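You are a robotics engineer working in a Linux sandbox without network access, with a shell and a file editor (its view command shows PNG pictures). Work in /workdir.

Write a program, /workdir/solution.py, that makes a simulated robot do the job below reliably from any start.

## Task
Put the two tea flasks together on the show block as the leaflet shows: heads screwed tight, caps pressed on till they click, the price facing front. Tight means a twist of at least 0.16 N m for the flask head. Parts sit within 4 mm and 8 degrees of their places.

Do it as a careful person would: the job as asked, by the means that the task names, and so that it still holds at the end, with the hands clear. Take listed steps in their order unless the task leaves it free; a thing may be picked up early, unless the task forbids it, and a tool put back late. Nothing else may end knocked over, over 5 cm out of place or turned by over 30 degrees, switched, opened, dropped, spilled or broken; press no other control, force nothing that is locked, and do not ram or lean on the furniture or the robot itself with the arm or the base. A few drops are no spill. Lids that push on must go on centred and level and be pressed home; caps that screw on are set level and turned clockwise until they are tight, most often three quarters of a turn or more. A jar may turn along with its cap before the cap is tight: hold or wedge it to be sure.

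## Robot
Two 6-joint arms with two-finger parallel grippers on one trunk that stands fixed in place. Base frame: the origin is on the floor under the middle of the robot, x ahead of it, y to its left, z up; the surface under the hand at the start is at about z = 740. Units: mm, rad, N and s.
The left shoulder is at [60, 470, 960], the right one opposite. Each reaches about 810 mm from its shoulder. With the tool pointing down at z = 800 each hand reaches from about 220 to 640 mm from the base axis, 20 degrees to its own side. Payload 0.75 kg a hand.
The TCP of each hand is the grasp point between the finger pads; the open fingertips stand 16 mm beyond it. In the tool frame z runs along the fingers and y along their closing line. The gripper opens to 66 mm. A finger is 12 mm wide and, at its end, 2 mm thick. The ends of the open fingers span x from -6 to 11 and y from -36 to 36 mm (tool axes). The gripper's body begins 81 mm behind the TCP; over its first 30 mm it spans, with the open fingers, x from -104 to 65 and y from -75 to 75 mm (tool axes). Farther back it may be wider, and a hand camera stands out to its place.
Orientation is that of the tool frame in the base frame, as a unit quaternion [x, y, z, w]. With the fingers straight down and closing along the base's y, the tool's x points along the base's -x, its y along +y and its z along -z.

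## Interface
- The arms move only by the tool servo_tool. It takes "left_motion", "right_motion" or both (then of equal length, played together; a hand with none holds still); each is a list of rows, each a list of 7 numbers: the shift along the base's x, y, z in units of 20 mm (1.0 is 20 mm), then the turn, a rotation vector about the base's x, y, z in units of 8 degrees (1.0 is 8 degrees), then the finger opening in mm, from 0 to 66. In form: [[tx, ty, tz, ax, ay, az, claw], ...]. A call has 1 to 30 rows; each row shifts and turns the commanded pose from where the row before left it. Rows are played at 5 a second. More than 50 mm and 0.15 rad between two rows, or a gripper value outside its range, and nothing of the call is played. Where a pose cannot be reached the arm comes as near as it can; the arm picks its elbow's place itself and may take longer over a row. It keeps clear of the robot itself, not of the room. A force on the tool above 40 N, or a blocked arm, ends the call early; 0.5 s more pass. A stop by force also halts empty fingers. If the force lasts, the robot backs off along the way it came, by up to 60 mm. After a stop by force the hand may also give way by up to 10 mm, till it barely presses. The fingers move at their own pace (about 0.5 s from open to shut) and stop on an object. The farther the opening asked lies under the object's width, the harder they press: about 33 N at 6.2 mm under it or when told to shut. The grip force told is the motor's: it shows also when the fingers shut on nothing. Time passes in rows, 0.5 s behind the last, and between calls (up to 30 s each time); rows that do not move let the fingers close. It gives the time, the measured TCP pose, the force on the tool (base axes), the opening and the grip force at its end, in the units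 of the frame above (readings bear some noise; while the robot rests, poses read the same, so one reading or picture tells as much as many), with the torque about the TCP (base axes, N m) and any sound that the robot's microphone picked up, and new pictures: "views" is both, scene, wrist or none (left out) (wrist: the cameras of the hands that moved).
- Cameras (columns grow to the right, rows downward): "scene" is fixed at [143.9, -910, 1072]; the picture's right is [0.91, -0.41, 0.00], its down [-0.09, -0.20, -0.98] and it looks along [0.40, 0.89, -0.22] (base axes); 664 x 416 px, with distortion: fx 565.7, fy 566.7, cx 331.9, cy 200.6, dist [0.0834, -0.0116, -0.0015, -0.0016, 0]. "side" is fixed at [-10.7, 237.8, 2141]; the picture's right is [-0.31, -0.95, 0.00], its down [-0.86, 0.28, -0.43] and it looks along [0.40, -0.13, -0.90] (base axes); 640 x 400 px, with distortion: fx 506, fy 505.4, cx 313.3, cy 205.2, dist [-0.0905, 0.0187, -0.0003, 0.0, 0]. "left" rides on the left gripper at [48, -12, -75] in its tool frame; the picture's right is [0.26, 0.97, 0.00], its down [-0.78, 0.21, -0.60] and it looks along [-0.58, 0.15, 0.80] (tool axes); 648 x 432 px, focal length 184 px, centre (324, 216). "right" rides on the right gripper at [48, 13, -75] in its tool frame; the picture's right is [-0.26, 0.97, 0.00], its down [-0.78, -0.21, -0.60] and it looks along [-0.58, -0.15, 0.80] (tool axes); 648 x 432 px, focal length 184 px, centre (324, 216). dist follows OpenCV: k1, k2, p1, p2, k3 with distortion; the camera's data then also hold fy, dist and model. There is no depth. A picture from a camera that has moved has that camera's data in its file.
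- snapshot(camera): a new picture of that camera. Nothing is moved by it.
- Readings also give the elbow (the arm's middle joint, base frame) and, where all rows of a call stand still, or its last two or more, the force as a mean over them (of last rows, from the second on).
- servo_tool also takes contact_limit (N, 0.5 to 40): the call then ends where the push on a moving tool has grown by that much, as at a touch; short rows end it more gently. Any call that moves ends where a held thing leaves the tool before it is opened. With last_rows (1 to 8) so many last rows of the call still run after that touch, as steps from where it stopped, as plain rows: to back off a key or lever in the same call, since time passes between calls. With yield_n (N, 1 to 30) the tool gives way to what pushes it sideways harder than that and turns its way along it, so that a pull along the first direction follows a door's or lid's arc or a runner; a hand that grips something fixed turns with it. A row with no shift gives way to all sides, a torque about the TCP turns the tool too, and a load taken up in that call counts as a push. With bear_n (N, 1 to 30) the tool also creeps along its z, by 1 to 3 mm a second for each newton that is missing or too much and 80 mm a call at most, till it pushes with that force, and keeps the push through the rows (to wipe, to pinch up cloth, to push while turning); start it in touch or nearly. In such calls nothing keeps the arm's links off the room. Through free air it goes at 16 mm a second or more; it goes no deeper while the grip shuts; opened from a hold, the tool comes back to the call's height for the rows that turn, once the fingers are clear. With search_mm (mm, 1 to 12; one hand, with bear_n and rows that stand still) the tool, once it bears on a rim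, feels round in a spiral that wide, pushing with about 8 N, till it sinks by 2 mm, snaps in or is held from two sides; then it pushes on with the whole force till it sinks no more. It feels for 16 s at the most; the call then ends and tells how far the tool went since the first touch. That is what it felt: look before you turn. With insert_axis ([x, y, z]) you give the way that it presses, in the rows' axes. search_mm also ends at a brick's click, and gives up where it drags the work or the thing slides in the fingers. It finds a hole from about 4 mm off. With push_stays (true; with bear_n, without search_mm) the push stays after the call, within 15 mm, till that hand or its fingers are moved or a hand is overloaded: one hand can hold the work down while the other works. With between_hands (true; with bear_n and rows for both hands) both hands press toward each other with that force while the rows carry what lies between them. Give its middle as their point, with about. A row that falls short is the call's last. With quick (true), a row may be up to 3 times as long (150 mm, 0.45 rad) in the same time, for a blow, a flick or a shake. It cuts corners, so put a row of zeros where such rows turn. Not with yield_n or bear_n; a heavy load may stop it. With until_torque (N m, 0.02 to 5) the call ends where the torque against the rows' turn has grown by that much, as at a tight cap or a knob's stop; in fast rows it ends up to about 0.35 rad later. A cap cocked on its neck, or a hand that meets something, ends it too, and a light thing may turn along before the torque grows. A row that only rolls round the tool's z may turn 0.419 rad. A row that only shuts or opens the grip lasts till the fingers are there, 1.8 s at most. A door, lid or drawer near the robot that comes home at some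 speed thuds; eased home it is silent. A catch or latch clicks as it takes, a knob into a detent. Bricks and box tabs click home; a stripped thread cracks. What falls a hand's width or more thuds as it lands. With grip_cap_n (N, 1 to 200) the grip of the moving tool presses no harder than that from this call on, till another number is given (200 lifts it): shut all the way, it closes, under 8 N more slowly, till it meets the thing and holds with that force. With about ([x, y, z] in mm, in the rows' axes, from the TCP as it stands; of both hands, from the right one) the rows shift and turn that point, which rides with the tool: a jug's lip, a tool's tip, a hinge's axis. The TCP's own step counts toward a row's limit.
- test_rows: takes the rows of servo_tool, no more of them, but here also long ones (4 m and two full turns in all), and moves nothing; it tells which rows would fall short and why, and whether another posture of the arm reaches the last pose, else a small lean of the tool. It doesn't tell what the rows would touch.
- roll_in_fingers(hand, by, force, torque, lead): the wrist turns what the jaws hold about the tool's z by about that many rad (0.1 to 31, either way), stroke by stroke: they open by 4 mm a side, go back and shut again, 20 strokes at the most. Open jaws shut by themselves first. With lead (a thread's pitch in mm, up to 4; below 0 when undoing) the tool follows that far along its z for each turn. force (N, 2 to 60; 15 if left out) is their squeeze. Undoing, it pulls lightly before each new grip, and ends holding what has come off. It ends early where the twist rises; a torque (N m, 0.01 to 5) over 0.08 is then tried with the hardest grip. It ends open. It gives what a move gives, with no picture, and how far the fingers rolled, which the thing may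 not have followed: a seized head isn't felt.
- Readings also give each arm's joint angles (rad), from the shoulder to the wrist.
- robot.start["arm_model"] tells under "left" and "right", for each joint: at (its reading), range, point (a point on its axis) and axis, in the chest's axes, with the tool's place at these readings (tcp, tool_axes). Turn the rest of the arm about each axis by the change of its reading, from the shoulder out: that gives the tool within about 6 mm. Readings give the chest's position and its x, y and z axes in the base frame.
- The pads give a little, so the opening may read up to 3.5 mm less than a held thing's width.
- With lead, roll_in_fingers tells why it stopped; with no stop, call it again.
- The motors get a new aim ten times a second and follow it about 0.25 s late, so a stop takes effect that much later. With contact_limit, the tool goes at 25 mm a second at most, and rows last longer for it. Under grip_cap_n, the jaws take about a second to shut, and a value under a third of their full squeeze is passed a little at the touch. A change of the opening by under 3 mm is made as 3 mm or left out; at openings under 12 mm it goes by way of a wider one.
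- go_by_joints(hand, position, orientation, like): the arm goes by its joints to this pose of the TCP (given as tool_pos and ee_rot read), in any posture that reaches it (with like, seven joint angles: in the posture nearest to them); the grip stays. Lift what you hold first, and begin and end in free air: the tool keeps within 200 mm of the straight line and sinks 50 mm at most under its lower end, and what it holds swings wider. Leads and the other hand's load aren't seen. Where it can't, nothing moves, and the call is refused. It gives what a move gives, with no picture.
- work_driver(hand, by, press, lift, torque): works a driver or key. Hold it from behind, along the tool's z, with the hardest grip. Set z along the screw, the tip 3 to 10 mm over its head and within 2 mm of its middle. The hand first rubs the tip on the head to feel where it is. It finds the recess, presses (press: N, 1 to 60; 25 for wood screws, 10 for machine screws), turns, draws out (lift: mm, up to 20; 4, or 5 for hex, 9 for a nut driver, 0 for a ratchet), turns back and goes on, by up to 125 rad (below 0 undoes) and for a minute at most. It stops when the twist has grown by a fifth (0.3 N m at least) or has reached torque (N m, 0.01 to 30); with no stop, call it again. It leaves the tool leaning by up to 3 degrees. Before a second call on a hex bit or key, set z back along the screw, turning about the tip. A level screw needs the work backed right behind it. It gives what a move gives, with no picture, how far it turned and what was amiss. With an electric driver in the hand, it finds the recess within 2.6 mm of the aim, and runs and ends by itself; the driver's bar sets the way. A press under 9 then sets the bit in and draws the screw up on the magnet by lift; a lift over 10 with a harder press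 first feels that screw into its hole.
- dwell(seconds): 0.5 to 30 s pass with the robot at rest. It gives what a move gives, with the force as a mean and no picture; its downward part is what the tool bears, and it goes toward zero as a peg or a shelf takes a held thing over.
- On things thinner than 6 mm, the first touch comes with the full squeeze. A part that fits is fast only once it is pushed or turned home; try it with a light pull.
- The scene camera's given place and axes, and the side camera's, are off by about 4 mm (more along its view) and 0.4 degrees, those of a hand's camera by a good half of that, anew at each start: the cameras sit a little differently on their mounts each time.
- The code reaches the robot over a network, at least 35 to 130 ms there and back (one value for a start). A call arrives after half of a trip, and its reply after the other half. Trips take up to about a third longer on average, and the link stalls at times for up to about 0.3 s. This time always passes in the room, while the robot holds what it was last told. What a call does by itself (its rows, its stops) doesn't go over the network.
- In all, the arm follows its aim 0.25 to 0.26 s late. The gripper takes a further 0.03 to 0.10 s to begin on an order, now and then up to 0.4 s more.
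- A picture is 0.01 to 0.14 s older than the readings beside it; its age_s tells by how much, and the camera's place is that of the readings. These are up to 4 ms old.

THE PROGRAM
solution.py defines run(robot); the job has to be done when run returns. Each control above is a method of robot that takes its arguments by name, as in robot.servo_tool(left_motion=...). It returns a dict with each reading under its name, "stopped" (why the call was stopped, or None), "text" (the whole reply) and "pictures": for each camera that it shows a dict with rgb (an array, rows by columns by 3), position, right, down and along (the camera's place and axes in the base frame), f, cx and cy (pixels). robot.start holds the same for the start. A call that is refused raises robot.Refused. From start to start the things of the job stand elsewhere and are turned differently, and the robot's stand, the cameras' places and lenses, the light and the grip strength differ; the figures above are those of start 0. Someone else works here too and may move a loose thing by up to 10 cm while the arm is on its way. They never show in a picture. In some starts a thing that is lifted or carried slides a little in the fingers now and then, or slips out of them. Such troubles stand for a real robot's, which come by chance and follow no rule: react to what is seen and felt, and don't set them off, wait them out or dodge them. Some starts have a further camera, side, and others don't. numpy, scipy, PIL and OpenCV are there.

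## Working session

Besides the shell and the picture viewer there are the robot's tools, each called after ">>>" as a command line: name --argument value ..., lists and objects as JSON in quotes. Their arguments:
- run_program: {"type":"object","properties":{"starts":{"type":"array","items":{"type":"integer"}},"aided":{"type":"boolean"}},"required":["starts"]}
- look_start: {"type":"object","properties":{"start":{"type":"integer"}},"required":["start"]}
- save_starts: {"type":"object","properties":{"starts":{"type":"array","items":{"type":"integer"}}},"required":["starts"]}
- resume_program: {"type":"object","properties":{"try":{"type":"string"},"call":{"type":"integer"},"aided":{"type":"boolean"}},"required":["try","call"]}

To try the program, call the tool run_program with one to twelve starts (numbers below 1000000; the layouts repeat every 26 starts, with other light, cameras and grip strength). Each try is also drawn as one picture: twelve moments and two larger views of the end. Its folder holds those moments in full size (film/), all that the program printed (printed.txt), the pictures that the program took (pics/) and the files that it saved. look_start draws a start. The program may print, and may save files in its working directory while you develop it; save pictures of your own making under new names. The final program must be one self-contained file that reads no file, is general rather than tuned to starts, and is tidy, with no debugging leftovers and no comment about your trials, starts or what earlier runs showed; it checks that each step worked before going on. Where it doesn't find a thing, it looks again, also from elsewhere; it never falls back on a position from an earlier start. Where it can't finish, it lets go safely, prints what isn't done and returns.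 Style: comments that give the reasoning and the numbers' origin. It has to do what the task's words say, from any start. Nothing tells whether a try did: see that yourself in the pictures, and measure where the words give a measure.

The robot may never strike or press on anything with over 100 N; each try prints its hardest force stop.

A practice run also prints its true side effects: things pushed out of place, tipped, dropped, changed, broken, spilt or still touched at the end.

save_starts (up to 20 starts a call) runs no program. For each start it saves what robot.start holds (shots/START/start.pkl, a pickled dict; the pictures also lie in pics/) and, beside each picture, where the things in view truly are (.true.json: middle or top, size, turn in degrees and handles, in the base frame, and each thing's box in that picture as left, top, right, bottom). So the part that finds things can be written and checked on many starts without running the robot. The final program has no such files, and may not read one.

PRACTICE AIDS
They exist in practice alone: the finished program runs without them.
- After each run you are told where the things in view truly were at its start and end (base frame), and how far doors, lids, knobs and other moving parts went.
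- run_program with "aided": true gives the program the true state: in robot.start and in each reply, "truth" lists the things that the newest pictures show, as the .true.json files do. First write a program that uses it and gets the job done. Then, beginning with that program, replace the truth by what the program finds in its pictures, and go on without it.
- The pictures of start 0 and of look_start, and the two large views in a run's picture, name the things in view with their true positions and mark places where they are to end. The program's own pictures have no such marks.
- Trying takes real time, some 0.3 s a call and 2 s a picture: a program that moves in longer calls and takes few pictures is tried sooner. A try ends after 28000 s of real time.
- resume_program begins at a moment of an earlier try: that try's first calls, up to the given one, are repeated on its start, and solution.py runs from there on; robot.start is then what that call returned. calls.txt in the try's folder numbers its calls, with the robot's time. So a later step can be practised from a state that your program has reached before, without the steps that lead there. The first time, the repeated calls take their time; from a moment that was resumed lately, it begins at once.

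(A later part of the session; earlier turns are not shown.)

View /workdir/tmp/m.png

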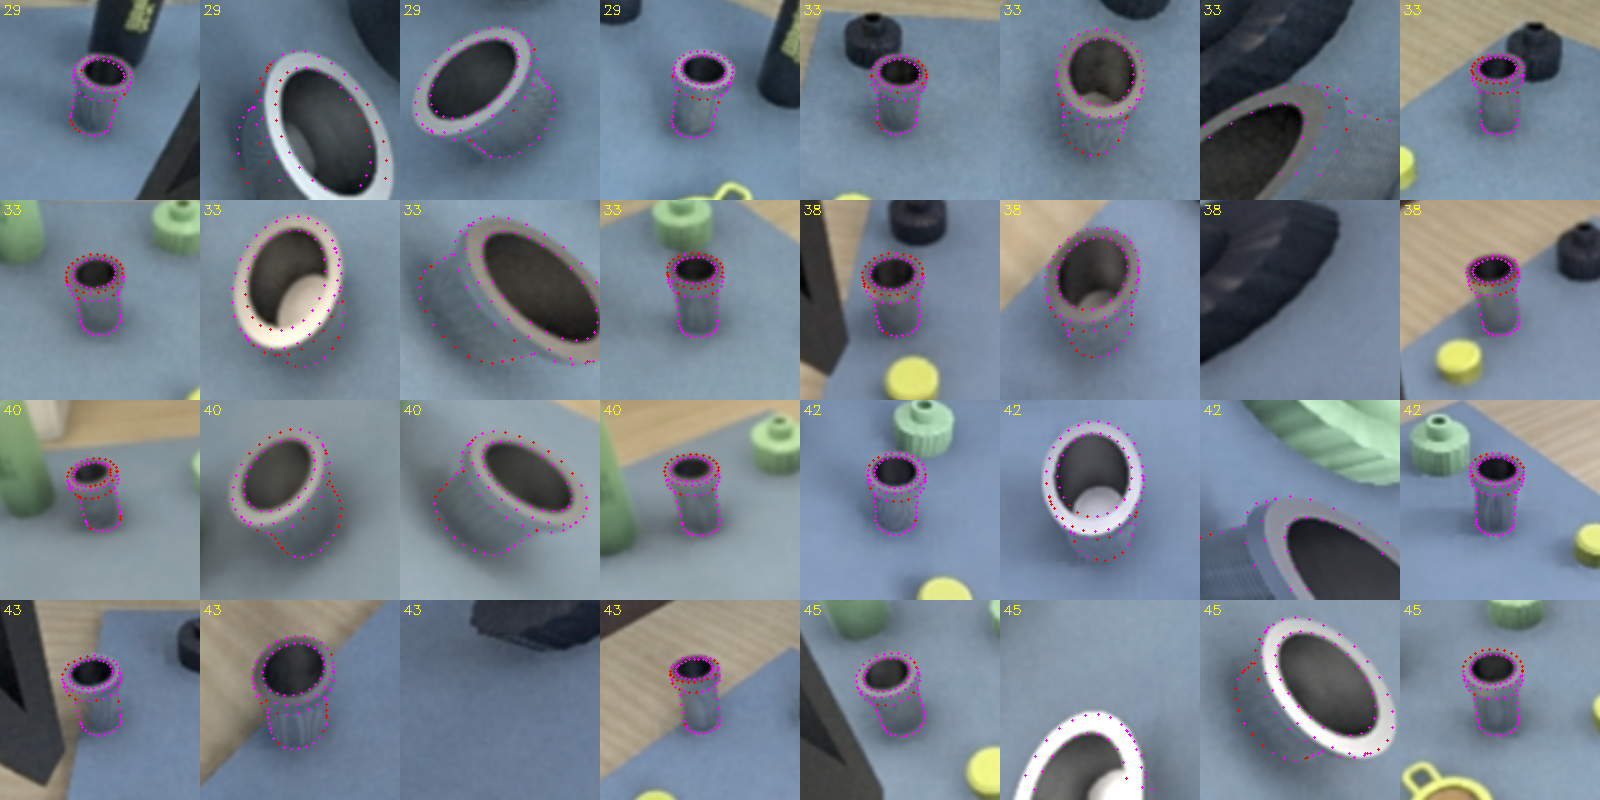

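```bash
cd /workdir; ls -la . src tmp | head -120; wc -l src/*.py
```

```text
.:
total 36
drwxr-xr-x  8 agent agent 4096 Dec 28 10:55 .
drwxr-xr-x 22 root  root  4096 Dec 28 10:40 ..
drwxr-xr-x  2 agent agent 4096 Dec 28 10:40 pics
drwxr-xr-x 45 agent agent 4096 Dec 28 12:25 runs
drwxr-xr-x 28 agent agent 4096 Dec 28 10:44 shots
-rw-r--r--  1 agent agent 1397 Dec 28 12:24 solution.py
drwxr-xr-x  2 agent agent 4096 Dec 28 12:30 src
drwxr-xr-x  3 agent agent 4096 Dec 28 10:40 start0
drwxr-xr-x  3 agent agent 4096 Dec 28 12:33 tmp

src:
total 76
drwxr-xr-x 2 agent agent  4096 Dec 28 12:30 .
drwxr-xr-x 8 agent agent  4096 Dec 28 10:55 ..
-rw-r--r-- 1 agent agent  1578 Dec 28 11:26 a_geom.py
-rw-r--r-- 1 agent agent 15579 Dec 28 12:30 b_vision.py
-rw-r--r-- 1 agent agent  4992 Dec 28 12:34 c_kit.py
-rw-r--r-- 1 agent agent 15811 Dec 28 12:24 d_arm.py
-rw-r--r-- 1 agent agent  5508 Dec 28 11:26 e_room.py
-rw-r--r-- 1 agent agent  7319 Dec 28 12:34 f_find.py
-rw-r--r-- 1 agent agent  6611 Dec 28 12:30 g_hands.py

tmp:
total 2884
drwxr-xr-x 3 agent agent    4096 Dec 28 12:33 .
drwxr-xr-x 8 agent agent    4096 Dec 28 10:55 ..
drwxr-xr-x 2 agent agent    4096 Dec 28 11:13 __pycache__
-rw-r--r-- 1 agent agent    8157 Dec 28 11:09 b4.pkl
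-rw-r--r-- 1 agent agent    8664 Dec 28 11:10 b5.pkl
-rw-r--r-- 1 agent agent    8654 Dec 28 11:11 b6.pkl
-rw-r--r-- 1 agent agent    2424 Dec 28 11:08 bundle.py
-rw-r--r-- 1 agent agent     598 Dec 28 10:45 cam.py
-rw-r--r-- 1 agent agent    1719 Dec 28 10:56 dev.py
-rw-r--r-- 1 agent agent     566 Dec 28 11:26 fm.py
-rw-r--r-- 1 agent agent    5303 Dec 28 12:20 harness.py
-rw-r--r-- 1 agent agent    1398 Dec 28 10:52 kin.py
-rw-r--r-- 1 agent agent    2084 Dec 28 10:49 lib0.py
-rw-r--r-- 1 agent agent     729 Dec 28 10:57 lines.pkl
-rw-r--r-- 1 agent agent 1310789 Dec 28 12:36 m.png
-rw-r--r-- 1 agent agent 1443489 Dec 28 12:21 m2.png
-rw-r--r-- 1 agent agent     733 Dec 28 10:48 mont.py
-rw-r--r-- 1 agent agent    1042 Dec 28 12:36 o1.txt
-rw-r--r-- 1 agent agent    1138 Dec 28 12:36 o2.txt
-rw-r--r-- 1 agent agent    1818 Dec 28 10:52 ov.py
-rw-r--r-- 1 agent agent    1462 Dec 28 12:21 sv.py
-rw-r--r-- 1 agent agent    1364 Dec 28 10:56 t1.py
-rw-r--r-- 1 agent agent     806 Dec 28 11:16 t10.py
-rw-r--r-- 1 agent agent    1347 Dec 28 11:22 t11.py
-rw-r--r-- 1 agent agent     973 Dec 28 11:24 t12.py
-rw-r--r-- 1 agent agent    1741 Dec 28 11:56 t13.py
-rw-r--r-- 1 agent agent    1127 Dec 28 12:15 t14.py
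-rw-r--r-- 1 agent agent    1199 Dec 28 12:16 t15.py
-rw-r--r-- 1 agent agent    2211 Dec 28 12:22 t16.py
-rw-r--r-- 1 agent agent     254 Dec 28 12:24 t17.py
-rw-r--r-- 1 agent agent     458 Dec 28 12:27 t18.py
-rw-r--r-- 1 agent agent     468 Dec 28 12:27 t19.py
-rw-r--r-- 1 agent agent    1988 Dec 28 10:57 t2.py
-rw-r--r-- 1 agent agent    1387 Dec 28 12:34 t20.py
-rw-r--r-- 1 agent agent     487 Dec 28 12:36 t21.py
-rw-r--r-- 1 agent agent    2457 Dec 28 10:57 t3.py
-rw-r--r-- 1 agent agent    3130 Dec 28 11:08 t4.py
-rw-r--r-- 1 agent agent    3740 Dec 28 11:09 t5.py
-rw-r--r-- 1 agent agent    3404 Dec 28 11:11 t6.py
-rw-r--r-- 1 agent agent    1787 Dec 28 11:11 t7.py
-rw-r--r-- 1 agent agent    1599 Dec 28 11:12 t8.py
-rw-r--r-- 1 agent agent    2210 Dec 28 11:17 t9.py
-rw-r--r-- 1 agent agent     390 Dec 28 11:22 v1.py
   70 src/a_geom.py
  287 src/b_vision.py
   76 src/c_kit.py
  293 src/d_arm.py
  101 src/e_room.py
  130 src/f_find.py
  141 src/g_hands.py
 1098 total
```

```bash
cd /workdir; cat src/a_geom.py src/b_vision.py
```

```text
import functools
import itertools

import cv2
import numpy as np
from scipy.spatial import ConvexHull
from scipy.spatial.transform import Rotation

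# ----------------------------------------------------------------------------
# Poses are 4 x 4 matrices, lengths are mm.
# ----------------------------------------------------------------------------
EX, EY, EZ = np.eye(3)
DEG = np.pi / 180


def unit(v):
    v = np.asarray(v, float)
    return v / np.maximum(np.linalg.norm(v, axis=-1, keepdims=True), 1e-9)


def rot(vector):
    return Rotation.from_rotvec(vector).as_matrix()


def rotvec(matrix):
    return Rotation.from_matrix(matrix[:3, :3]).as_rotvec()


def pose(t=(0, 0, 0), R=np.eye(3)):
    T = np.eye(4)
    T[:3, :3], T[:3, 3] = R, t
    return T


def inv(T):
    return pose(-T[:3, :3].T @ T[:3, 3], T[:3, :3].T)


def apply(T, points):
    return np.asarray(points, float) @ T[:3, :3].T + T[:3, 3]


def shifted(T, by):
    return pose(T[:3, 3] + by, T[:3, :3])


def turned(T, vector, about):
    R = rot(vector)
    return pose(R @ (T[:3, 3] - about) + about, R @ T[:3, :3])


def angle_between(a, b):
    return np.arccos(np.clip(unit(a) @ unit(b), -1, 1))


def wrap(angle):
    return (angle + np.pi) % (2 * np.pi) - np.pi


def heading(vector):
    return np.arctan2(vector[1], vector[0])


def twist(T, origin):
    """The shift and the turn that lead from the pose origin to the pose T."""
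    return np.r_[T[:3, 3] - origin[:3, 3], rotvec(T[:3, :3] @ origin[:3, :3].T)]


def moved(T, by):
    return pose(T[:3, 3] + by[:3], rot(by[3:]) @ T[:3, :3])


# ----------------------------------------------------------------------------
# Shapes: what hides what, and which edges a camera should see.
# ----------------------------------------------------------------------------
class Shape:
    """Tubes (round the own z) and convex solids, with the edges worth matching.

    step is the direction in log-RGB in which the colour changes from the shape to
    whatever lies behind its outline; None where that can go either way.
    """

    def __init__(self, tubes=(), solids=(), circles=(), lines=(), flanks=None, step=None):
        self.tubes = list(tubes)                # (inner radius, outer radius, low z, high z)
        self.solids = [np.asarray(s, float) for s in solids]
        self.planes = [np.unique(ConvexHull(s).equations.round(5), axis=0) for s in self.solids]
        self.circles = list(circles)            # (radius, z)
        self.lines = [np.asarray(line, float) for line in lines]
        self.flanks = [t[1:] for t in self.tubes] if flanks is None else list(flanks)
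        self.step = np.zeros(3) if step is None else unit(step)
        corners = [box((-r, r), (-r, r), (low, high)) for _, r, low, high in self.tubes] + self.solids + self.lines
        self.bounds = np.array([np.vstack(corners).min(0), np.vstack(corners).max(0)])

    def edges(self, eye, spacing):
        """Points and tangents of the edges; the flanks of a tube depend on the eye."""
        points, tangents, lines = [], [], list(self.lines)
        for radius, z in self.circles:
            points.append(circle(radius, z, max(24, int(2 * np.pi * radius / spacing))))
            tangents.append(np.cross(EZ, points[-1]) / radius)
        for radius, low, high in self.flanks:
            if np.hypot(*eye[:2]) > 1.05 * radius:
                for a in heading(eye) + np.array([-1, 1]) * np.arccos(radius / np.hypot(*eye[:2])):
                    x, y = radius * np.cos(a), radius * np.sin(a)
                    lines.append(np.array([[x, y, low], [x, y, high]]))
        for a, b in lines:
            n = max(2, int(np.linalg.norm(b - a) / spacing))
            points.append(a + (b - a) * ((np.arange(n) + 0.5) / n)[:, None])
            tangents.append(np.tile(unit(b - a), (n, 1)))
        return (np.vstack(points), np.vstack(tangents)) if points else (np.zeros((0, 3)),) * 2

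    def hides(self, points, eye, slack=0.2):
        """Whether the way from each point to the eye runs through the shape, shrunk by slack."""
        way = eye - points
        hidden = np.zeros(len(points), bool)
        with np.errstate(divide='ignore', invalid='ignore'):
            a = (way[:, :2] ** 2).sum(1)
            mid = -(points[:, :2] * way[:, :2]).sum(1) / a
            nearest = (points[:, :2] ** 2).sum(1) - a * mid ** 2
            for inner, outer, low, high in self.tubes:
                t0, t1 = (low + slack - points[:, 2]) / way[:, 2], (high - slack - points[:, 2]) / way[:, 2]
                half = np.sqrt(((outer - slack) ** 2 - nearest) / a)
                enter = np.maximum(np.maximum(np.minimum(t0, t1), mid - half), 0)
                leave = np.minimum(np.minimum(np.maximum(t0, t1), mid + half), 1)
                bore = np.sqrt(((inner + slack) ** 2 - nearest) / a) if inner else np.nan
                hidden |= (enter < leave) & ~((enter > mid - bore) & (leave < mid + bore))
            for planes in self.planes:
                height, rate = points @ planes[:, :3].T + planes[:, 3] + slack, way @ planes[:, :3].T
                t = -height / np.where(rate == 0, 1e-12, rate)
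                hidden |= np.where(rate < 0, t, 0).max(1).clip(0) < np.where(rate >= 0, t, 1).min(1).clip(None, 1)
        return hidden

    def distance(self, points):
        """How far the points are from the shape; negative inside."""
        r, z = np.hypot(points[:, 0], points[:, 1]), points[:, 2]
        nearest = np.full(len(points), np.inf)
        for inner, outer, low, high in self.tubes:
            dr, dz = np.maximum(r - outer, inner - r) if inner else r - outer, np.maximum(low - z, z - high)
            nearest = np.minimum(nearest, np.hypot(dr.clip(0), dz.clip(0)) + np.maximum(dr, dz).clip(None, 0))
        for planes in self.planes:
            nearest = np.minimum(nearest, (points @ planes[:, :3].T + planes[:, 3]).max(1))
        return nearest

    def skin(self, spacing):
        """Points spread over the outside of the shape."""
        points = []
        for _, outer, low, high in self.tubes:
            for z in np.linspace(low, high, 2 + int((high - low) / spacing)):
                points.append(circle(outer, z, 4 + int(2 * np.pi * outer / spacing)))
        for corners in self.solids:
            for a, b, c in corners[ConvexHull(corners).simplices]:
                n = 1 + int(2 * max(np.linalg.norm([a - b, b - c, c - a], axis=1)) / spacing)
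                points.append([(i * a + j * b + (n - i - j) * c) / n for i in range(n + 1) for j in range(n + 1 - i)])
        points = np.vstack(self.solids + points)
        first = np.unique(np.round(points / spacing), axis=0, return_index=True)[1]
        return points[np.union1d(first, np.arange(sum(len(s) for s in self.solids)))]


def circle(radius, z, n):
    a = np.linspace(0, 2 * np.pi, n, endpoint=False)
    return np.c_[radius * np.cos(a), radius * np.sin(a), z + 0 * a]


def box(x, y, z):
    return np.array(list(itertools.product(x, y, z)), float)


def loop(corners):
    corners = list(corners)
    return list(zip(corners, corners[1:] + corners[:1]))


def outline(x, y, z):
    return loop([(x[0], y[0], z), (x[1], y[0], z), (x[1], y[1], z), (x[0], y[1], z)])


class Body:
    def __init__(self, shape, T):
        self.shape, self.T = shape, T

    def hides(self, points, eye, slack=0.2):
        local = np.linalg.inv(self.T)
        points, eye = apply(local, points), apply(local, eye)
        # Only lines of sight that pass the shape's bounding ball need the full test.
        middle, radius = self.shape.bounds.mean(0), np.linalg.norm(np.ptp(self.shape.bounds, axis=0)) / 2
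        hidden = np.linalg.norm(np.cross(unit(points - eye), middle - eye), axis=1) < radius + abs(slack)
        if hidden.any():
            hidden[hidden] = self.shape.hides(points[hidden], eye, slack)
        return hidden

    def distance(self, points, cap):
        """Distances of the points from the body, worked out only where they are under cap."""
        local = apply(inv(self.T), points)
        near = ((local > self.shape.bounds[0] - cap) & (local < self.shape.bounds[1] + cap)).all(1)
        result = np.full(len(points), float(cap))
        result[near] = self.shape.distance(local[near]).clip(None, cap)
        return result


class Picture:
    """One camera picture; T is the camera's pose (right, down, along) as far as it is known."""

    def __init__(self, data):
        self.rgb = cv2.GaussianBlur(np.asarray(data['rgb'], np.float32), (0, 0), 0.6)
        # In logarithms a shadow shifts all three colours alike and exposure drops out.
        self.log = np.log(self.rgb + 12)
        axes = Rotation.from_matrix(np.array([data['right'], data['down'], data['along']]).T)
        self.T = pose(data['position'], axes.as_matrix())
        self.f = np.array([data['f'], data.get('fy', data['f'])])
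        self.centre = np.array([data['cx'], data['cy']]) - 0.5      # counted from the first pixel's middle
        self.dist = data.get('dist')
        self.size = np.array(self.rgb.shape[1::-1])
        self.screens = []                       # bodies in the way that ride with this camera

    @property
    def eye(self):
        return self.T[:3, 3]

    def project(self, points):
        p = apply(inv(self.T), points)
        xy = p[..., :2] / np.maximum(p[..., 2:], 1e-3)
        if self.dist is not None:
            k1, k2, p1, p2, k3 = self.dist
            xy = xy.clip(-1.2, 1.2)             # the lens polynomial folds back far outside the picture
            x, y = xy[..., 0], xy[..., 1]
            r2 = x * x + y * y
            gain = 1 + r2 * (k1 + r2 * (k2 + r2 * k3))
            xy = np.stack([x * gain + 2 * p1 * x * y + p2 * (r2 + 2 * x * x),
                           y * gain + 2 * p2 * x * y + p1 * (r2 + 2 * y * y)], -1)
        return xy * self.f + self.centre

    def shows(self, uv, margin=3):
        return ((uv > margin) & (uv < self.size - 1 - margin)).all(-1)

    def screened(self, points, slack=-1.0):
        hidden = np.zeros(len(points), bool)
        for body in self.screens:
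            hidden |= body.hides(apply(inv(self.T), points), np.zeros(3), slack)
        return hidden

    def at(self, image, uv):
        flat = np.asarray(uv, np.float32).reshape(-1, 2)
        pad = np.zeros((1000 - len(flat) % 1000, 2), np.float32)    # remap wants a 2-D map of modest size
        grid = np.vstack([flat, pad]).reshape(-1, 1000, 2)
        out = cv2.remap(image, grid, None, cv2.INTER_LINEAR, borderMode=cv2.BORDER_REPLICATE)
        return out.reshape(-1, *image.shape[2:])[:len(flat)].reshape(*np.shape(uv)[:-1], *image.shape[2:])


class Edges:
    """The edges of some bodies that a picture should show, and the colour steps found across them."""

    def __init__(self, picture, bodies, others, reach, outlines_only=False, gap_px=3.0):
        self.picture, eye = picture, picture.eye
        points, tangents, steps, owners = [], [], [], []
        for k, body in enumerate(bodies):
            local = apply(np.linalg.inv(body.T), eye)
            p, t = body.shape.edges(local, max(1.0, gap_px * np.linalg.norm(local) / picture.f[0]))
            # An edge with the shape on just one side of it is part of the outline.
            side, far = 0.8 * unit(np.cross(t, p - local)), local + 3 * (p - local)
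            inside = (body.shape.hides(far + 3 * side, local, 0).astype(int)
                      - body.shape.hides(far - 3 * side, local, 0))
            if not (body.shape.tubes or body.shape.solids):
                inside[:] = 1                   # bare lines are listed with the inside on their left
            keep = (inside != 0) if outlines_only else np.ones(len(p), bool)
            points.append(apply(body.T, p[keep]))
            tangents.append(t[keep] @ body.T[:3, :3].T)
            steps.append(inside[keep, None] * body.shape.step * np.linalg.det(body.T))
            owners.append(np.full(keep.sum(), k))
        points, tangents, steps, owners = (np.concatenate(a) for a in (points, tangents, steps, owners))
        seen = picture.shows(picture.project(points)) & ~picture.screened(points)
        for body in bodies:
            seen[seen] = ~body.hides(points[seen], eye)
        for body in others:
            seen[seen] = ~body.hides(points[seen], eye, -0.5)
        self.points, self.steps, self.owners = points[seen], steps[seen], owners[seen]
        self.uv = picture.project(self.points)
        along = unit(picture.project(self.points + 0.1 * tangents[seen]) - self.uv)
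        self.normals = np.c_[-along[:, 1], along[:, 0]]
        self.search(along, reach)

    def search(self, along, reach):
        """Up to six colour steps within reach of each point, to a fraction of a pixel."""
        picture = self.picture
        s = np.arange(-reach - 2, reach + 2.1, 0.5 if reach < 8 else 1.0)
        k = int(round(1 / (s[1] - s[0])))
        uv = self.uv[:, None] + s[:, None] * self.normals[:, None]
        profile = sum(picture.at(picture.rgb, uv + d * along[:, None]) for d in (-1.2, 0, 1.2)) / 3
        # Differences of the plain values put an edge where it is; dividing by the brightness
        # a little farther off on both sides weighs it the same in light and in shade.
        level = cv2.blur(profile, (6 * k + 1, 1))[:, k:-k] + 12 if len(uv) else profile[:, k:-k]
        change = (profile[:, 2 * k:] - profile[:, :-2 * k]) / level
        signed = self.steps.any(1)[:, None]
        strength = np.where(signed, (change * self.steps[:, None]).sum(2), np.linalg.norm(change, axis=2))
        before, here, after = strength[:, :-2], strength[:, 1:-1], strength[:, 2:]
        peak = (here > before) & (here >= after) & (here > 0.02) & picture.shows(uv[:, k + 1:-k - 1], 1)
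        place = s[k + 1:-k - 1] + (after - before) / np.maximum(2 * here - before - after, 1e-6) / (2 * k)
        best = np.argsort(-np.where(peak, here, 0), axis=1)[:, :6]
        self.offsets = np.take_along_axis(place, best, 1)
        found = np.take_along_axis(np.where(peak, here, 0), best, 1)
        self.weights = found ** 2 / (found ** 2 + 0.1 ** 2)     # grain stays under 0.05, true edges pass 0.1

    def shift(self, move):
        return ((self.picture.project(apply(move, self.points)) - self.uv) * self.normals).sum(1)

    def pull(self, shift, sigma):
        """How sure each point is to have its edge nearby, and how far off that lies (pixels)."""
        miss = self.offsets - shift[:, None]
        vote = self.weights * np.exp(-0.5 * (miss / sigma) ** 2)
        total = vote.sum(1)
        return total / (total + 0.15), (vote * miss).sum(1) / np.maximum(total, 1e-9)

    def support(self, shift=0.0, sigma=1.0):
        miss = self.offsets - np.reshape(shift, (-1, 1))
        return (self.weights * np.exp(-0.5 * (miss / sigma) ** 2)).max(1, initial=0)


def freedom(shift=(0, 0, 0), turn=(0, 0, 0), axes=np.eye(3)):
    """One column (shift, turn) for each way that a thing may be off, scaled to one sigma (mm, degrees)."""
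    B = np.zeros((6, 6))
    B[:3, :3], B[3:, 3:] = axes * np.broadcast_to(shift, 3), axes * np.broadcast_to(turn, 3) * DEG
    return B[:, B.any(0)]


class Fit:
    """The rigid move that lays the bodies' edges on those in the pictures.

    stages are (search reach in pixels, outlines only). Each stage shares every point out
    among the steps found near it, with a window that narrows from round to round.
    """

    def __init__(self, pictures, bodies, others, about, free, stages=((6, False), (3, False)), start=None):
        def move(a):
            twist = free @ a
            return shifted(turned(np.eye(4), twist[3:], about), twist[:3])

        a = np.zeros(free.shape[1]) if start is None else np.array(start, float)
        for reach, outlines_only in stages:
            placed = [Body(b.shape, move(a) @ b.T) for b in bodies]
            self.edges = [Edges(p, placed, others, reach, outlines_only) for p in pictures]
            back = inv(move(a))
            shifts = [e.shift(np.eye(4)) for e in self.edges]
            slopes = [np.stack([e.shift(move(a + 0.01 * d) @ back) / 0.01 for d in np.eye(len(a))], 1)
                      for e in self.edges]
            for sigma in np.geomspace(reach / 2, max(0.6, reach / 10), 8):
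                info, gradient = np.eye(len(a)), -a
                for e, shift, J in zip(self.edges, shifts, slopes):
                    sure, miss = e.pull(shift, sigma)
                    # Neighbouring points err together, so each counts as if twice as noisy.
                    w = sure / (2 * sigma) ** 2
                    info, gradient = info + (J.T * w) @ J, gradient + J.T @ (w * miss)
                a = a + np.linalg.solve(info, gradient)
                shifts = [e.shift(move(a) @ back) for e in self.edges]
        self.move, self.a, self.doubt = move(a), a, np.linalg.inv(info)
        self.covariance = free @ self.doubt @ free.T
        self.supports = [e.support(shift) for e, shift in zip(self.edges, shifts)]
        self.count = sum(len(s) for s in self.supports)
        self.total = sum(s.sum() for s in self.supports)
        self.support = self.total / max(self.count, 1)
```

```bash
cd /workdir; cat src/c_kit.py src/d_arm.py
```

```text
# ----------------------------------------------------------------------------
# The kit. All sizes were measured in close-up pictures. Places are given in the
# kit's own frame: on the floor under the middle of the show block, x away from
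# the robot, y to its left. Where that frame lies is found anew in every run.
# ----------------------------------------------------------------------------
TABLE_TOP, BOARD_TOP, BLOCK_TOP = 740.0, 748.0, 758.3
BOARD_X, BOARD_Y = (-192.3, 146.2), (-429.3, 429.3)
BLOCK_X, BLOCK_Y = (-62.3, 62.3), (-115.0, 115.0)
SEATS = {1: (15.6, 60.1, BLOCK_TOP), -1: (15.6, -60.1, BLOCK_TOP)}      # by side: 1 is left, -1 is right
SLOT = (-46.0, 0.0, BLOCK_TOP)
STANDS = {1: (-102.5, 175.0, BOARD_TOP), -1: (-102.5, -175.0, BOARD_TOP)}
HOLDER = (-147.5, 0.0, BOARD_TOP)

# The board is blue and all around it is wood, which gives its outline a known colour step.
BOARD = Body(Shape(solids=[box(BOARD_X, BOARD_Y, (-1, 0))], lines=outline(BOARD_X, BOARD_Y, 0), step=(1, 0, -1)),
             pose((0, 0, BOARD_TOP)))
BLOCK = Body(Shape(solids=[box(BLOCK_X, BLOCK_Y, (BOARD_TOP, BLOCK_TOP))], step=(-1, 0, 1),
                   lines=outline(BLOCK_X, BLOCK_Y, BOARD_TOP) + outline(BLOCK_X, BLOCK_Y, BLOCK_TOP)), pose())
SEAT = Shape(tubes=[(32.1, 36.5, 0, 8.5)], circles=[(r, z) for r in (32.1, 36.5) for z in (0.1, 8.5)])
LANDMARKS = [BOARD, BLOCK] + [Body(SEAT, pose(place)) for place in SEATS.values()]

TABLE = Body(Shape(solids=[box((-900, 900), (-1200, 1200), (600, TABLE_TOP)),
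                           box(BOARD_X, BOARD_Y, (TABLE_TOP, BOARD_TOP - 1))]), pose())
SLOT_WALLS = Body(Shape(solids=[box((2.3 * s, 5.5 * s), (-34, 34), (0, 13)) for s in (1, -1)]
                        + [box((-5.5, 5.5), (31 * s, 34 * s), (0, 13)) for s in (1, -1)]), pose(SLOT))
# The leaflet on its easel, grown by the 20 mm by which its place varies.
LEAFLET = Body(Shape(solids=[[(x, y, z) for x, z in ((135, 740), (135, 752), (285, 1012), (330, 1012), (400, 740))
                              for y in (-232, 232)]]), pose())
FITTINGS = [SLOT_WALLS, Body(Shape(solids=[box((-5, 5), (-21, 21), (0, 9))]), pose(HOLDER))]
FITTINGS += [Body(Shape(tubes=[(0, 25, 0, 7.5), (0, 17, 0, 13)]), pose(place)) for place in STANDS.values()]
FURNITURE = LANDMARKS + FITTINGS


class Kind:
    """A sort of part. Its frame is at the middle of its underside, z up when it stands as it should."""

    def __init__(self, name, shape, width, grip_height, grip_force, round_=True):
        self.name, self.shape, self.round = name, shape, round_
        self.width, self.grip_height, self.grip_force = width, grip_height, grip_force
        self.height = shape.bounds[1, 2]
        self.skin = shape.skin(8)
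        points = np.random.default_rng(0).uniform(*shape.bounds, (4000, 3))
        self.inside = points[shape.distance(points) < 0][:150]


BOOT = Kind('boot', Shape(tubes=[(27.6, 29.4, 0, 25.7), (0, 28, 0, 3)], flanks=[(29.4, 0, 25.7)],
                          circles=[(29.4, 25.7), (27.6, 25.7), (29.4, 0.1)]), 58.8, 21, 12)
FLASK = Kind('flask', Shape(tubes=[(0, 25.6, 0, 110), (0, 23.5, 110, 113), (17.9, 19.3, 113, 129.6)],
                            flanks=[(25.6, 0, 110), (19.3, 114, 129.6)],
                            circles=[(25.6, 0.1), (17.9, 129.6), (19.3, 129.6)]), 51.2, 88, 25)
RING = Kind('carry ring', Shape(tubes=[(20.8, 27.3, 0, 5.8)],
                                solids=[box((26, 48), (7 * s, 9.5 * s), (2, 5.5)) for s in (1, -1)]
                                + [box((45, 48), (-8, 8), (2, 5.5))],
                                circles=[(27.3, 5.8), (20.8, 5.8), (27.3, 0.1)],
                                lines=[((28, y, 5.5), (44, y, 5.5)) for y in (-9.5, -7, 7, 9.5)]
                                + [((48, -6, 5.5), (48, 6, 5.5))]), 54.6, 4, 12, round_=False)
STRAINER = Kind('strainer', Shape(tubes=[(0, 15.7, 0, 41.5), (15.3, 20.1, 41.5, 49.5)],
                                  circles=[(20.1, 49.5), (15.3, 49.5), (20.1, 41.5), (15.7, 0.1)]), 40.2, 46, 12)
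HEAD = Kind('head', Shape(tubes=[(0, 25.85, 0, 23.5), (6.4, 10.7, 23.5, 36.6)],
                          circles=[(25.85, 0.1), (25.85, 23.5), (10.7, 36.6), (6.4, 36.6)]), 51.7, 14, 30)
CAP = Kind('cap', Shape(tubes=[(0, 17.05, 0, 14.3), (0, 14.2, 14.3, 18)], flanks=[(17.05, 0, 14.3)],
                        circles=[(17.05, 0.1), (17.05, 14.3), (14.2, 18)]), 34.1, 11, 20)
SIGN_X, SIGN_Y = (-1.6, 1.6), (-28.8, 28.8)
SIGN = Kind('price sign', Shape(solids=[box(SIGN_X, SIGN_Y, (0, 47))],
                                lines=outline(SIGN_X, SIGN_Y, 47) + outline(SIGN_X, SIGN_Y, 0.1)
                                + [((x, y, 0), (x, y, 47)) for x in SIGN_X for y in SIGN_Y]),
            57.6, 36, 6, round_=False)


class Part(Body):
    def __init__(self, kind, side, colour, T=None):
        super().__init__(kind.shape, T)
        self.kind, self.side, self.colour = kind, side, colour
        self.name = {1: 'left ', -1: 'right ', 0: ''}[side] + kind.name


# ----------------------------------------------------------------------------
# The arm. Link lengths and ranges are those of robot.start["arm_model"]. Its
# third joint is locked; the other six are counted so that both arms are alike.
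# ----------------------------------------------------------------------------
SHOULDER = np.array([60.0, 470.0, 960.0])
UPPER_ARM, FOREARM, HAND = np.array([59.55, 0.0, 300.0]), 300.0, 199.7
JOINTS = [0, 1, 3, 4, 5, 6]
JOINT_SIGNS = {1: np.array([-1, 1, 1, -1, 1, -1]), -1: np.ones(6)}
JOINT_RANGE = np.array([(-3.05, 3.05), (-1.81, 1.22), (0.04, 3.10), (-3.05, 3.05), (-1.83, 2.19), (-3.05, 3.05)])
WRIST_REACH = 591.0                 # from the shoulder; rows fall short from about 597 mm on
STIFFNESS = np.array([140, 235, 360, 42, 97, 40])      # N m / rad, from the force read against the joints' lag
DOWN = np.diag([-1.0, 1.0, -1.0])   # the tool with its fingers straight down
OPEN = 66.0
PAD = np.array([4.0, 0.0, 8.0])     # the middle of the pads' last 16 mm, in the tool frame


def chain(q):
    """The tool's pose in the shoulder's frame, and each joint's axis and a point on it."""
    R, axes, frames = np.eye(3), [], []
    for angle, (i, j, k) in zip(q, [(0, 1, 2), (2, 0, 1), (2, 0, 1), (0, 1, 2), (2, 0, 1), (0, 1, 2)]):
        step = np.eye(3)
        step[i, i] = step[j, j] = np.cos(angle)
        step[j, i], step[i, j] = np.sin(angle), -np.sin(angle)
        axes.append(R[:, k])
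        R = R @ step
        frames.append(R)
    elbow = frames[1] @ UPPER_ARM
    wrist = elbow + FOREARM * frames[2][:, 2]
    return pose(wrist + HAND * R[:, 2], R), np.array(axes), np.array([0 * elbow, 0 * elbow, elbow] + [wrist] * 3)


def jacobian(q, point=(0, 0, 0)):
    T, axes, origins = chain(q)
    return np.vstack([np.cross(axes, apply(T, point) - origins).T, axes.T])


def postures(T):
    """The two elbow-up postures that give this tool pose; none where it is too far or too near."""
    wrist, upper = T[:3, 3] - HAND * T[:3, 2], np.linalg.norm(UPPER_ARM)
    reach, crank = np.linalg.norm(wrist), np.arctan2(UPPER_ARM[0], UPPER_ARM[2])
    if not 150 < reach < WRIST_REACH:
        return []
    bend = np.arccos((reach ** 2 - upper ** 2 - FOREARM ** 2) / (2 * upper * FOREARM))
    lean = (np.arctan2(np.hypot(*wrist[:2]), wrist[2])
            - np.arctan2(FOREARM * np.sin(bend), upper + FOREARM * np.cos(bend)))
    first = [heading(wrist), lean - crank, bend + crank]
    M = chain(first + [0, 0, 0])[0][:3, :3].T @ T[:3, :3]
    roll, pitch, spin = heading(M[:, 2]), np.arccos(M[2, 2].clip(-1, 1)), np.arctan2(M[2, 1], -M[2, 0])
    return [np.r_[first, roll, pitch, spin], np.r_[first, wrap(roll + np.pi), -pitch, wrap(spin + np.pi)]]


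def usual_lag(q, way):
    """How far each joint's command leads it (rad) while it moves the given way: friction and sag, as measured."""
    T, axes, _ = chain(q)
    lever, hanging = np.sin(q[1] + 0.2), axes @ np.cross(T[:3, 2], -EZ)
    lag = way * np.array([2.4, 0, 7.5, 1.7, 4.4, 2.0]) - np.array([0, 0, 4, 17 * hanging[3], 11 * hanging[4], 0])
    lag[1] = 3 - 13.5 * lever if way[1] > 0 else -30 - 29 * lever
    return lag / 1000


def finger(gap, side, corners):
    return (np.array(corners, float) + [0, (gap - OPEN) / 2, 0]) * [1, side, 1]


def gripper(gap):
    """The gripper as an obstacle. Sizes are the robot's data sheet's, shared out as the pictures show."""
    blade = [(x, y, z) for xs, ys, z in (((0, 10), (33, 36), 16), ((-27, 32), (39, 55), -50),
                                         ((-22, 26), (39, 75), -81)) for x in xs for y in ys]
    return Shape(solids=[finger(gap, 1, blade), finger(gap, -1, blade)])


PALM = Shape(solids=[box((-32, 32), (-75, 75), (-111, -81)), box((-104, -25), (-26, 26), (-140, -81)),
                     box((30, 68), (-28, 28), (-100, -68)), box((-38, 38), (-42, 42), (-225, -111))])
PALM_SKIN = PALM.skin(20)
LINK = Shape(tubes=[(0, 42, 0, 300)])


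def finger_screen(gap):
    """What the fingers hide from their own camera."""
    blade = [(9.6, 33, 17), (0.5, 33, 17), (-25, 39.5, -48), (-17, 40, -85), (24, 41, -85), (30, 41, -50),
             (20, 39, -36), (9.6, 36, 17), (0.5, 36, 17), (-17, 62, -85), (24, 62, -85), (30, 62, -50),
             (20, 56, -30), (-19, 62, -55)]
    return Shape(solids=[finger(gap, 1, blade), finger(gap, -1, blade), box((-30, 22), (-75, 75), (-110, -74))])


def finger_edges(gap):
    """The dark fingers' outlines in the tool frame, which tell how the camera sits on the hand."""
    lines = [((-0.2, 33.0, 15.1), (-22.9, 39.3, -46.5)), ((8.6, 33.1, 16), (1.2, 33.1, 16)),
             ((18.2, 55.5, -29.5), (9.3, 34.9, 16.1)), ((-17.3, 40.5, -58), (-17.5, 40.6, -66))]
    shape = Shape(lines=[finger(gap, 1, line) for line in lines], step=(1, 1, 1))
    return [Body(shape, np.diag([1.0, side, 1, 1])) for side in (1, -1)]


class Trouble(Exception):
    """A step went otherwise than planned; the job looks again and decides anew."""


class Arm:
    """One arm, seen in the kit's frame.

    The readings are degrees off the truth, but a few constants explain that to half a millimetre:
    the joints' zeros, the shoulder's place and the camera's seat. A Kalman filter learns them from
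    every picture that shows the board or the block.
    """

    # One sigma (rad, mm) of: six joint zeros; shift and turn of the shoulder and of the camera's seat;
    # and the shift and turn of the tool that all this leaves unexplained at any one place.
    DOUBT = np.r_[np.array([1.5, 1, 1, 4.5, 1, 2.5]) * DEG, 10, 10, 4, np.array([0.5, 0.5, 1]) * DEG,
                  1.6, 1.6, 3, np.full(3, 0.3 * DEG), np.full(3, 0.5), np.full(3, 0.15 * DEG)]

    def __init__(self, robot, side, kit):
        self.robot, self.side, self.name = robot, side, 'left' if side > 0 else 'right'
        self.shoulder = SHOULDER * [1, side, 1]
        self.stand = inv(kit) @ pose(self.shoulder)
        self.seat = pose((47.7, -12.7 * side, -75.45),
                         Rotation.from_euler('ZYX', [90 - 14.85 * side, 0, -36.65], degrees=True).as_matrix())
        self.x, self.P = np.zeros(24), np.diag(self.DOUBT ** 2)
        self.way, self.extra_lag = np.ones(6), {1: np.zeros(6), -1: np.zeros(6)}
        self.opening, self.push, self.heard = OPEN, np.zeros(3), ''
        self.held = self.in_hand = None
        self.read(robot.start)
        self.guess_command()

    # -- where things are ------------------------------------------------------

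    def read(self, reply):
        self.reply, self.gap = reply, reply[self.name + '_finger_gap']
        q = np.array(reply[self.name + '_joint angles'])[JOINTS] * JOINT_SIGNS[self.side]
        # Angles are told to 1 mrad only, the tool's place to 0.1 mm: let that sharpen them.
        J, miss = jacobian(q)[:3], reply[self.name + '_tool_pos'] - self.shoulder - chain(q)[0][:3, 3]
        self.q = q + J.T @ np.linalg.solve(J @ J.T + 300 ** 2 * np.eye(3), miss)

    def base(self, x=None):
        return moved(self.stand, (self.x if x is None else x)[6:12])

    def tool(self, q=None, x=None):
        x = self.x if x is None else x
        return moved(self.base(x) @ chain((self.q if q is None else q) + x[:6])[0], x[18:])

    def mount(self, x=None):
        return self.seat @ moved(np.eye(4), (self.x if x is None else x)[12:18])

    def solve(self, T, near=None):
        """The readings at which the tool truly has the pose T: all of them, or the one nearest to a posture."""
        found = [q - self.x[:6] for q in postures(inv(self.base()) @ moved(T, -self.x[18:]))]
        found = [q for q in found if (q > JOINT_RANGE[:, 0] + 0.08).all() and (q < JOINT_RANGE[:, 1] - 0.08).all()]
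        return found if near is None else min(found, key=lambda q: np.abs(q - near).sum(), default=None)

    def bodies(self):
        """The arm as an obstacle to sight and to the other arm."""
        joints = apply(self.base(), chain(self.q + self.x[:6])[2][1:4])
        links = [Body(LINK, pose(a, Rotation.align_vectors([b - a], [EZ])[0].as_matrix()))
                 for a, b in zip(joints, joints[1:])]
        return links + [Body(PALM, self.tool()), Body(gripper(self.gap), self.tool())]

    # -- calibration -----------------------------------------------------------

    def learn(self, picture, camera, bodies, others, stages, starts=(0,)):
        """Update the constants from a picture of known bodies; camera(x) is its pose as they predict it."""
        picture.T = camera(self.x)
        H = np.stack([twist(camera(self.x + 1e-3 * d), picture.T) for d in np.diag(self.DOUBT)], 1) / (1e-3 * self.DOUBT)
        # Sorted so that the first freedom is the one that moves the picture most, a turn counting at 200 mm.
        scale = np.repeat([1.0, 200.0], 3)
        spread, axes = np.linalg.eigh(H @ self.P @ H.T * np.outer(scale, scale))
        free = (axes * np.sqrt(spread))[:, ::-1] / scale[:, None]
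        # The bodies moving one way is the camera moving the other.
        fit = max((Fit([picture], bodies, others, picture.eye, -free, stages, start * np.eye(6)[0])
                   for start in starts), key=lambda f: f.total - f.a @ f.a)
        if fit.support > 0.4 and fit.a @ fit.a < 40:
            gain = self.P @ H.T @ np.linalg.inv(free).T
            step = gain @ fit.a
            self.x = self.x + step
            self.P = self.P - gain @ (np.eye(6) - fit.doubt) @ gain.T
            # Some doubt returns: for the curvature over a long step, and so that the filter never goes deaf.
            self.P += np.diag((0.01 * self.DOUBT) ** 2 + (0.02 * self.DOUBT * np.abs(step / self.DOUBT).max()) ** 2)
            picture.T = camera(self.x)
        return fit

    def look(self, others, rough=False):
        """A picture from the hand's camera, placed in the kit's frame by the landmarks in it."""
        picture = Picture(self.robot.snapshot(camera=self.name)['pictures'][self.name])
        if rough:
            self.learn(picture, self.mount, finger_edges(self.gap), [],
                       ((16, True), (6, True), (3, True)), starts=(-1, 0, 1))
        picture.screens = [Body(finger_screen(self.gap), inv(self.mount()))]
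        self.x[18:], self.P[18:], self.P[:, 18:] = 0, 0, 0
        self.P[18:, 18:] = np.diag(self.DOUBT[18:] ** 2)
        sight = (picture, lambda x: self.tool(x=x) @ self.mount(x), LANDMARKS, others)
        if rough:
            self.learn(*sight, ((50, True), (25, True), (10, True)), starts=(-2, -1, 0, 1, 2))
        picture.fit = self.learn(*sight, ((6, True), (3, False)))
        return picture

    # -- motion ----------------------------------------------------------------

    def lag(self, q, way):
        return usual_lag(q, way) + np.where(way > 0, self.extra_lag[1], self.extra_lag[-1])

    def guess_command(self):
        """Rows count from the commanded pose, which no reading tells: estimate it after a stop."""
        self.command, self.in_step = chain(self.q + usual_lag(self.q, np.ones(6)))[0], False

    def note(self, reply):
        self.read(reply)
        self.heard += ' '.join(line for line in reply['text'].lower().splitlines() if 'sound' in line or 'heard' in line)

    def jump(self, q):
        """Go by joints through free air; that sets the commanded pose exactly."""
        target = chain(q)[0]
        like = np.zeros(7)
        like[JOINTS] = q * JOINT_SIGNS[self.side]
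        before = self.q
        self.note(self.robot.go_by_joints(hand=self.name, position=(target[:3, 3] + self.shoulder).tolist(),
                                          orientation=Rotation.from_matrix(target[:3, :3]).as_quat().tolist(),
                                          like=like.tolist()))
        self.command, self.in_step, self.way = target, True, np.where(self.q >= before, 1.0, -1.0)

    def play(self, path, push=(0, 0, 0), free=True, **options):
        """Lead the joints through the postures, a row each, while the pads come to push with the given force.

        The joints are springs with friction, so each is commanded ahead by its lag, and by the
        deflection that the push takes. In free air, what they still miss corrects the lags.
        """
        start, aim, rows, pushes = self.q, self.q.copy(), [], np.linspace(self.push, push, len(path) + 1)[1:]
        for q, self.push in zip(path, pushes):
            change = q - aim
            goes = (change * self.way > 0) | (np.abs(change) > 0.0006)      # not worth reversing for less
            self.way, aim = np.where(goes, np.sign(change), self.way), np.where(goes, q, aim)
            load = jacobian(aim + self.x[:6], PAD)[:3].T @ self.push / 1000
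            target = chain(aim + self.lag(aim, self.way) + load / STIFFNESS)[0]
            step = twist(target, self.command)
            n = int(max(np.linalg.norm(step[:3]) / 48, np.linalg.norm(step[3:]) / 0.145)) + 1
            rows += [np.r_[step[:3] / 20 / n, step[3:] / (8 * DEG) / n, self.opening].tolist()] * n
            self.command = target
        for k in range(0, len(rows), 30):
            self.note(self.robot.servo_tool(**{self.name + '_motion': rows[k:k + 30]}, **options))
            cut_short = self.reply['stopped'] or next((key for key in self.reply if 'out of reach' in key), None)
            if cut_short:
                self.push = np.zeros(3)
                self.guess_command()
                raise Trouble(f'the {self.name} arm stopped: {cut_short}')
        if free:
            miss = np.where(np.abs(aim - start) > 0.0005, aim - self.q, 0).clip(-0.02, 0.02)
            for way, extra in self.extra_lag.items():
                extra[:] = (extra + miss * np.where(self.way == way, 0.8, 0.3)).clip(-0.03, 0.03)

    def line(self, T, step=8.0, start=None):
        """Postures along the straight way to T, slow at both ends; None where the arm cannot follow it."""
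        q = self.q if start is None else start
        origin, path = self.tool(q), []
        way = twist(T, origin)
        for share in eased(max(np.linalg.norm(way[:3]), 150 * np.linalg.norm(way[3:])) / step):
            before, q = q, self.solve(moved(origin, share * way), q)
            if q is None or np.abs(q - before).max() > 0.5:
                return None
            path.append(q)
        return path

    def glide(self, T, step=8.0, **options):
        path = self.line(T, step)
        if path is None:
            raise Trouble(f'the {self.name} arm cannot go straight there')
        self.play(path, **options)

    def settle(self, T, point=PAD, within=0.5, tries=5):
        """Correct until the given point of the tool is where the pose T has it; height matters least."""
        for _ in range(tries):
            miss = apply(T, point) - apply(self.tool(), point)
            turn = np.linalg.norm(twist(T, self.tool())[3:])
            if np.hypot(*miss[:2]) < within and abs(miss[2]) < 3 * within and turn < 1.5 * within * DEG:
                return
            self.glide(T, step=4.0)

    def grip(self, opening, force=None, rows=1):
        """Work the fingers while the arm's command stays as it is."""
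        self.opening = float(np.clip(opening, 0, OPEN))
        options = {} if force is None else {'grip_cap_n': force}
        self.note(self.robot.servo_tool(**{self.name + '_motion': [[0] * 6 + [self.opening]] * rows}, **options))


def eased(rows):
    """Shares of a way that takes this many rows at full speed; the slow end keeps the joints from coasting."""
    n = int(np.ceil(1.5 * rows)) + 1
    t = np.arange(1, n + 1) / n
    return t * t * (3 - 2 * t)


def swing(q0, q1, step=40.0):
    """Postures along the straight way in joint space."""
    longest = max(np.linalg.norm(jacobian(q) @ (q1 - q0) * np.repeat([1, 300], 3)) for q in (q0, (q0 + q1) / 2, q1))
    return [q0 + share * (q1 - q0) for share in eased(max(longest, 150 * np.abs(q1 - q0).max()) / step)]
```

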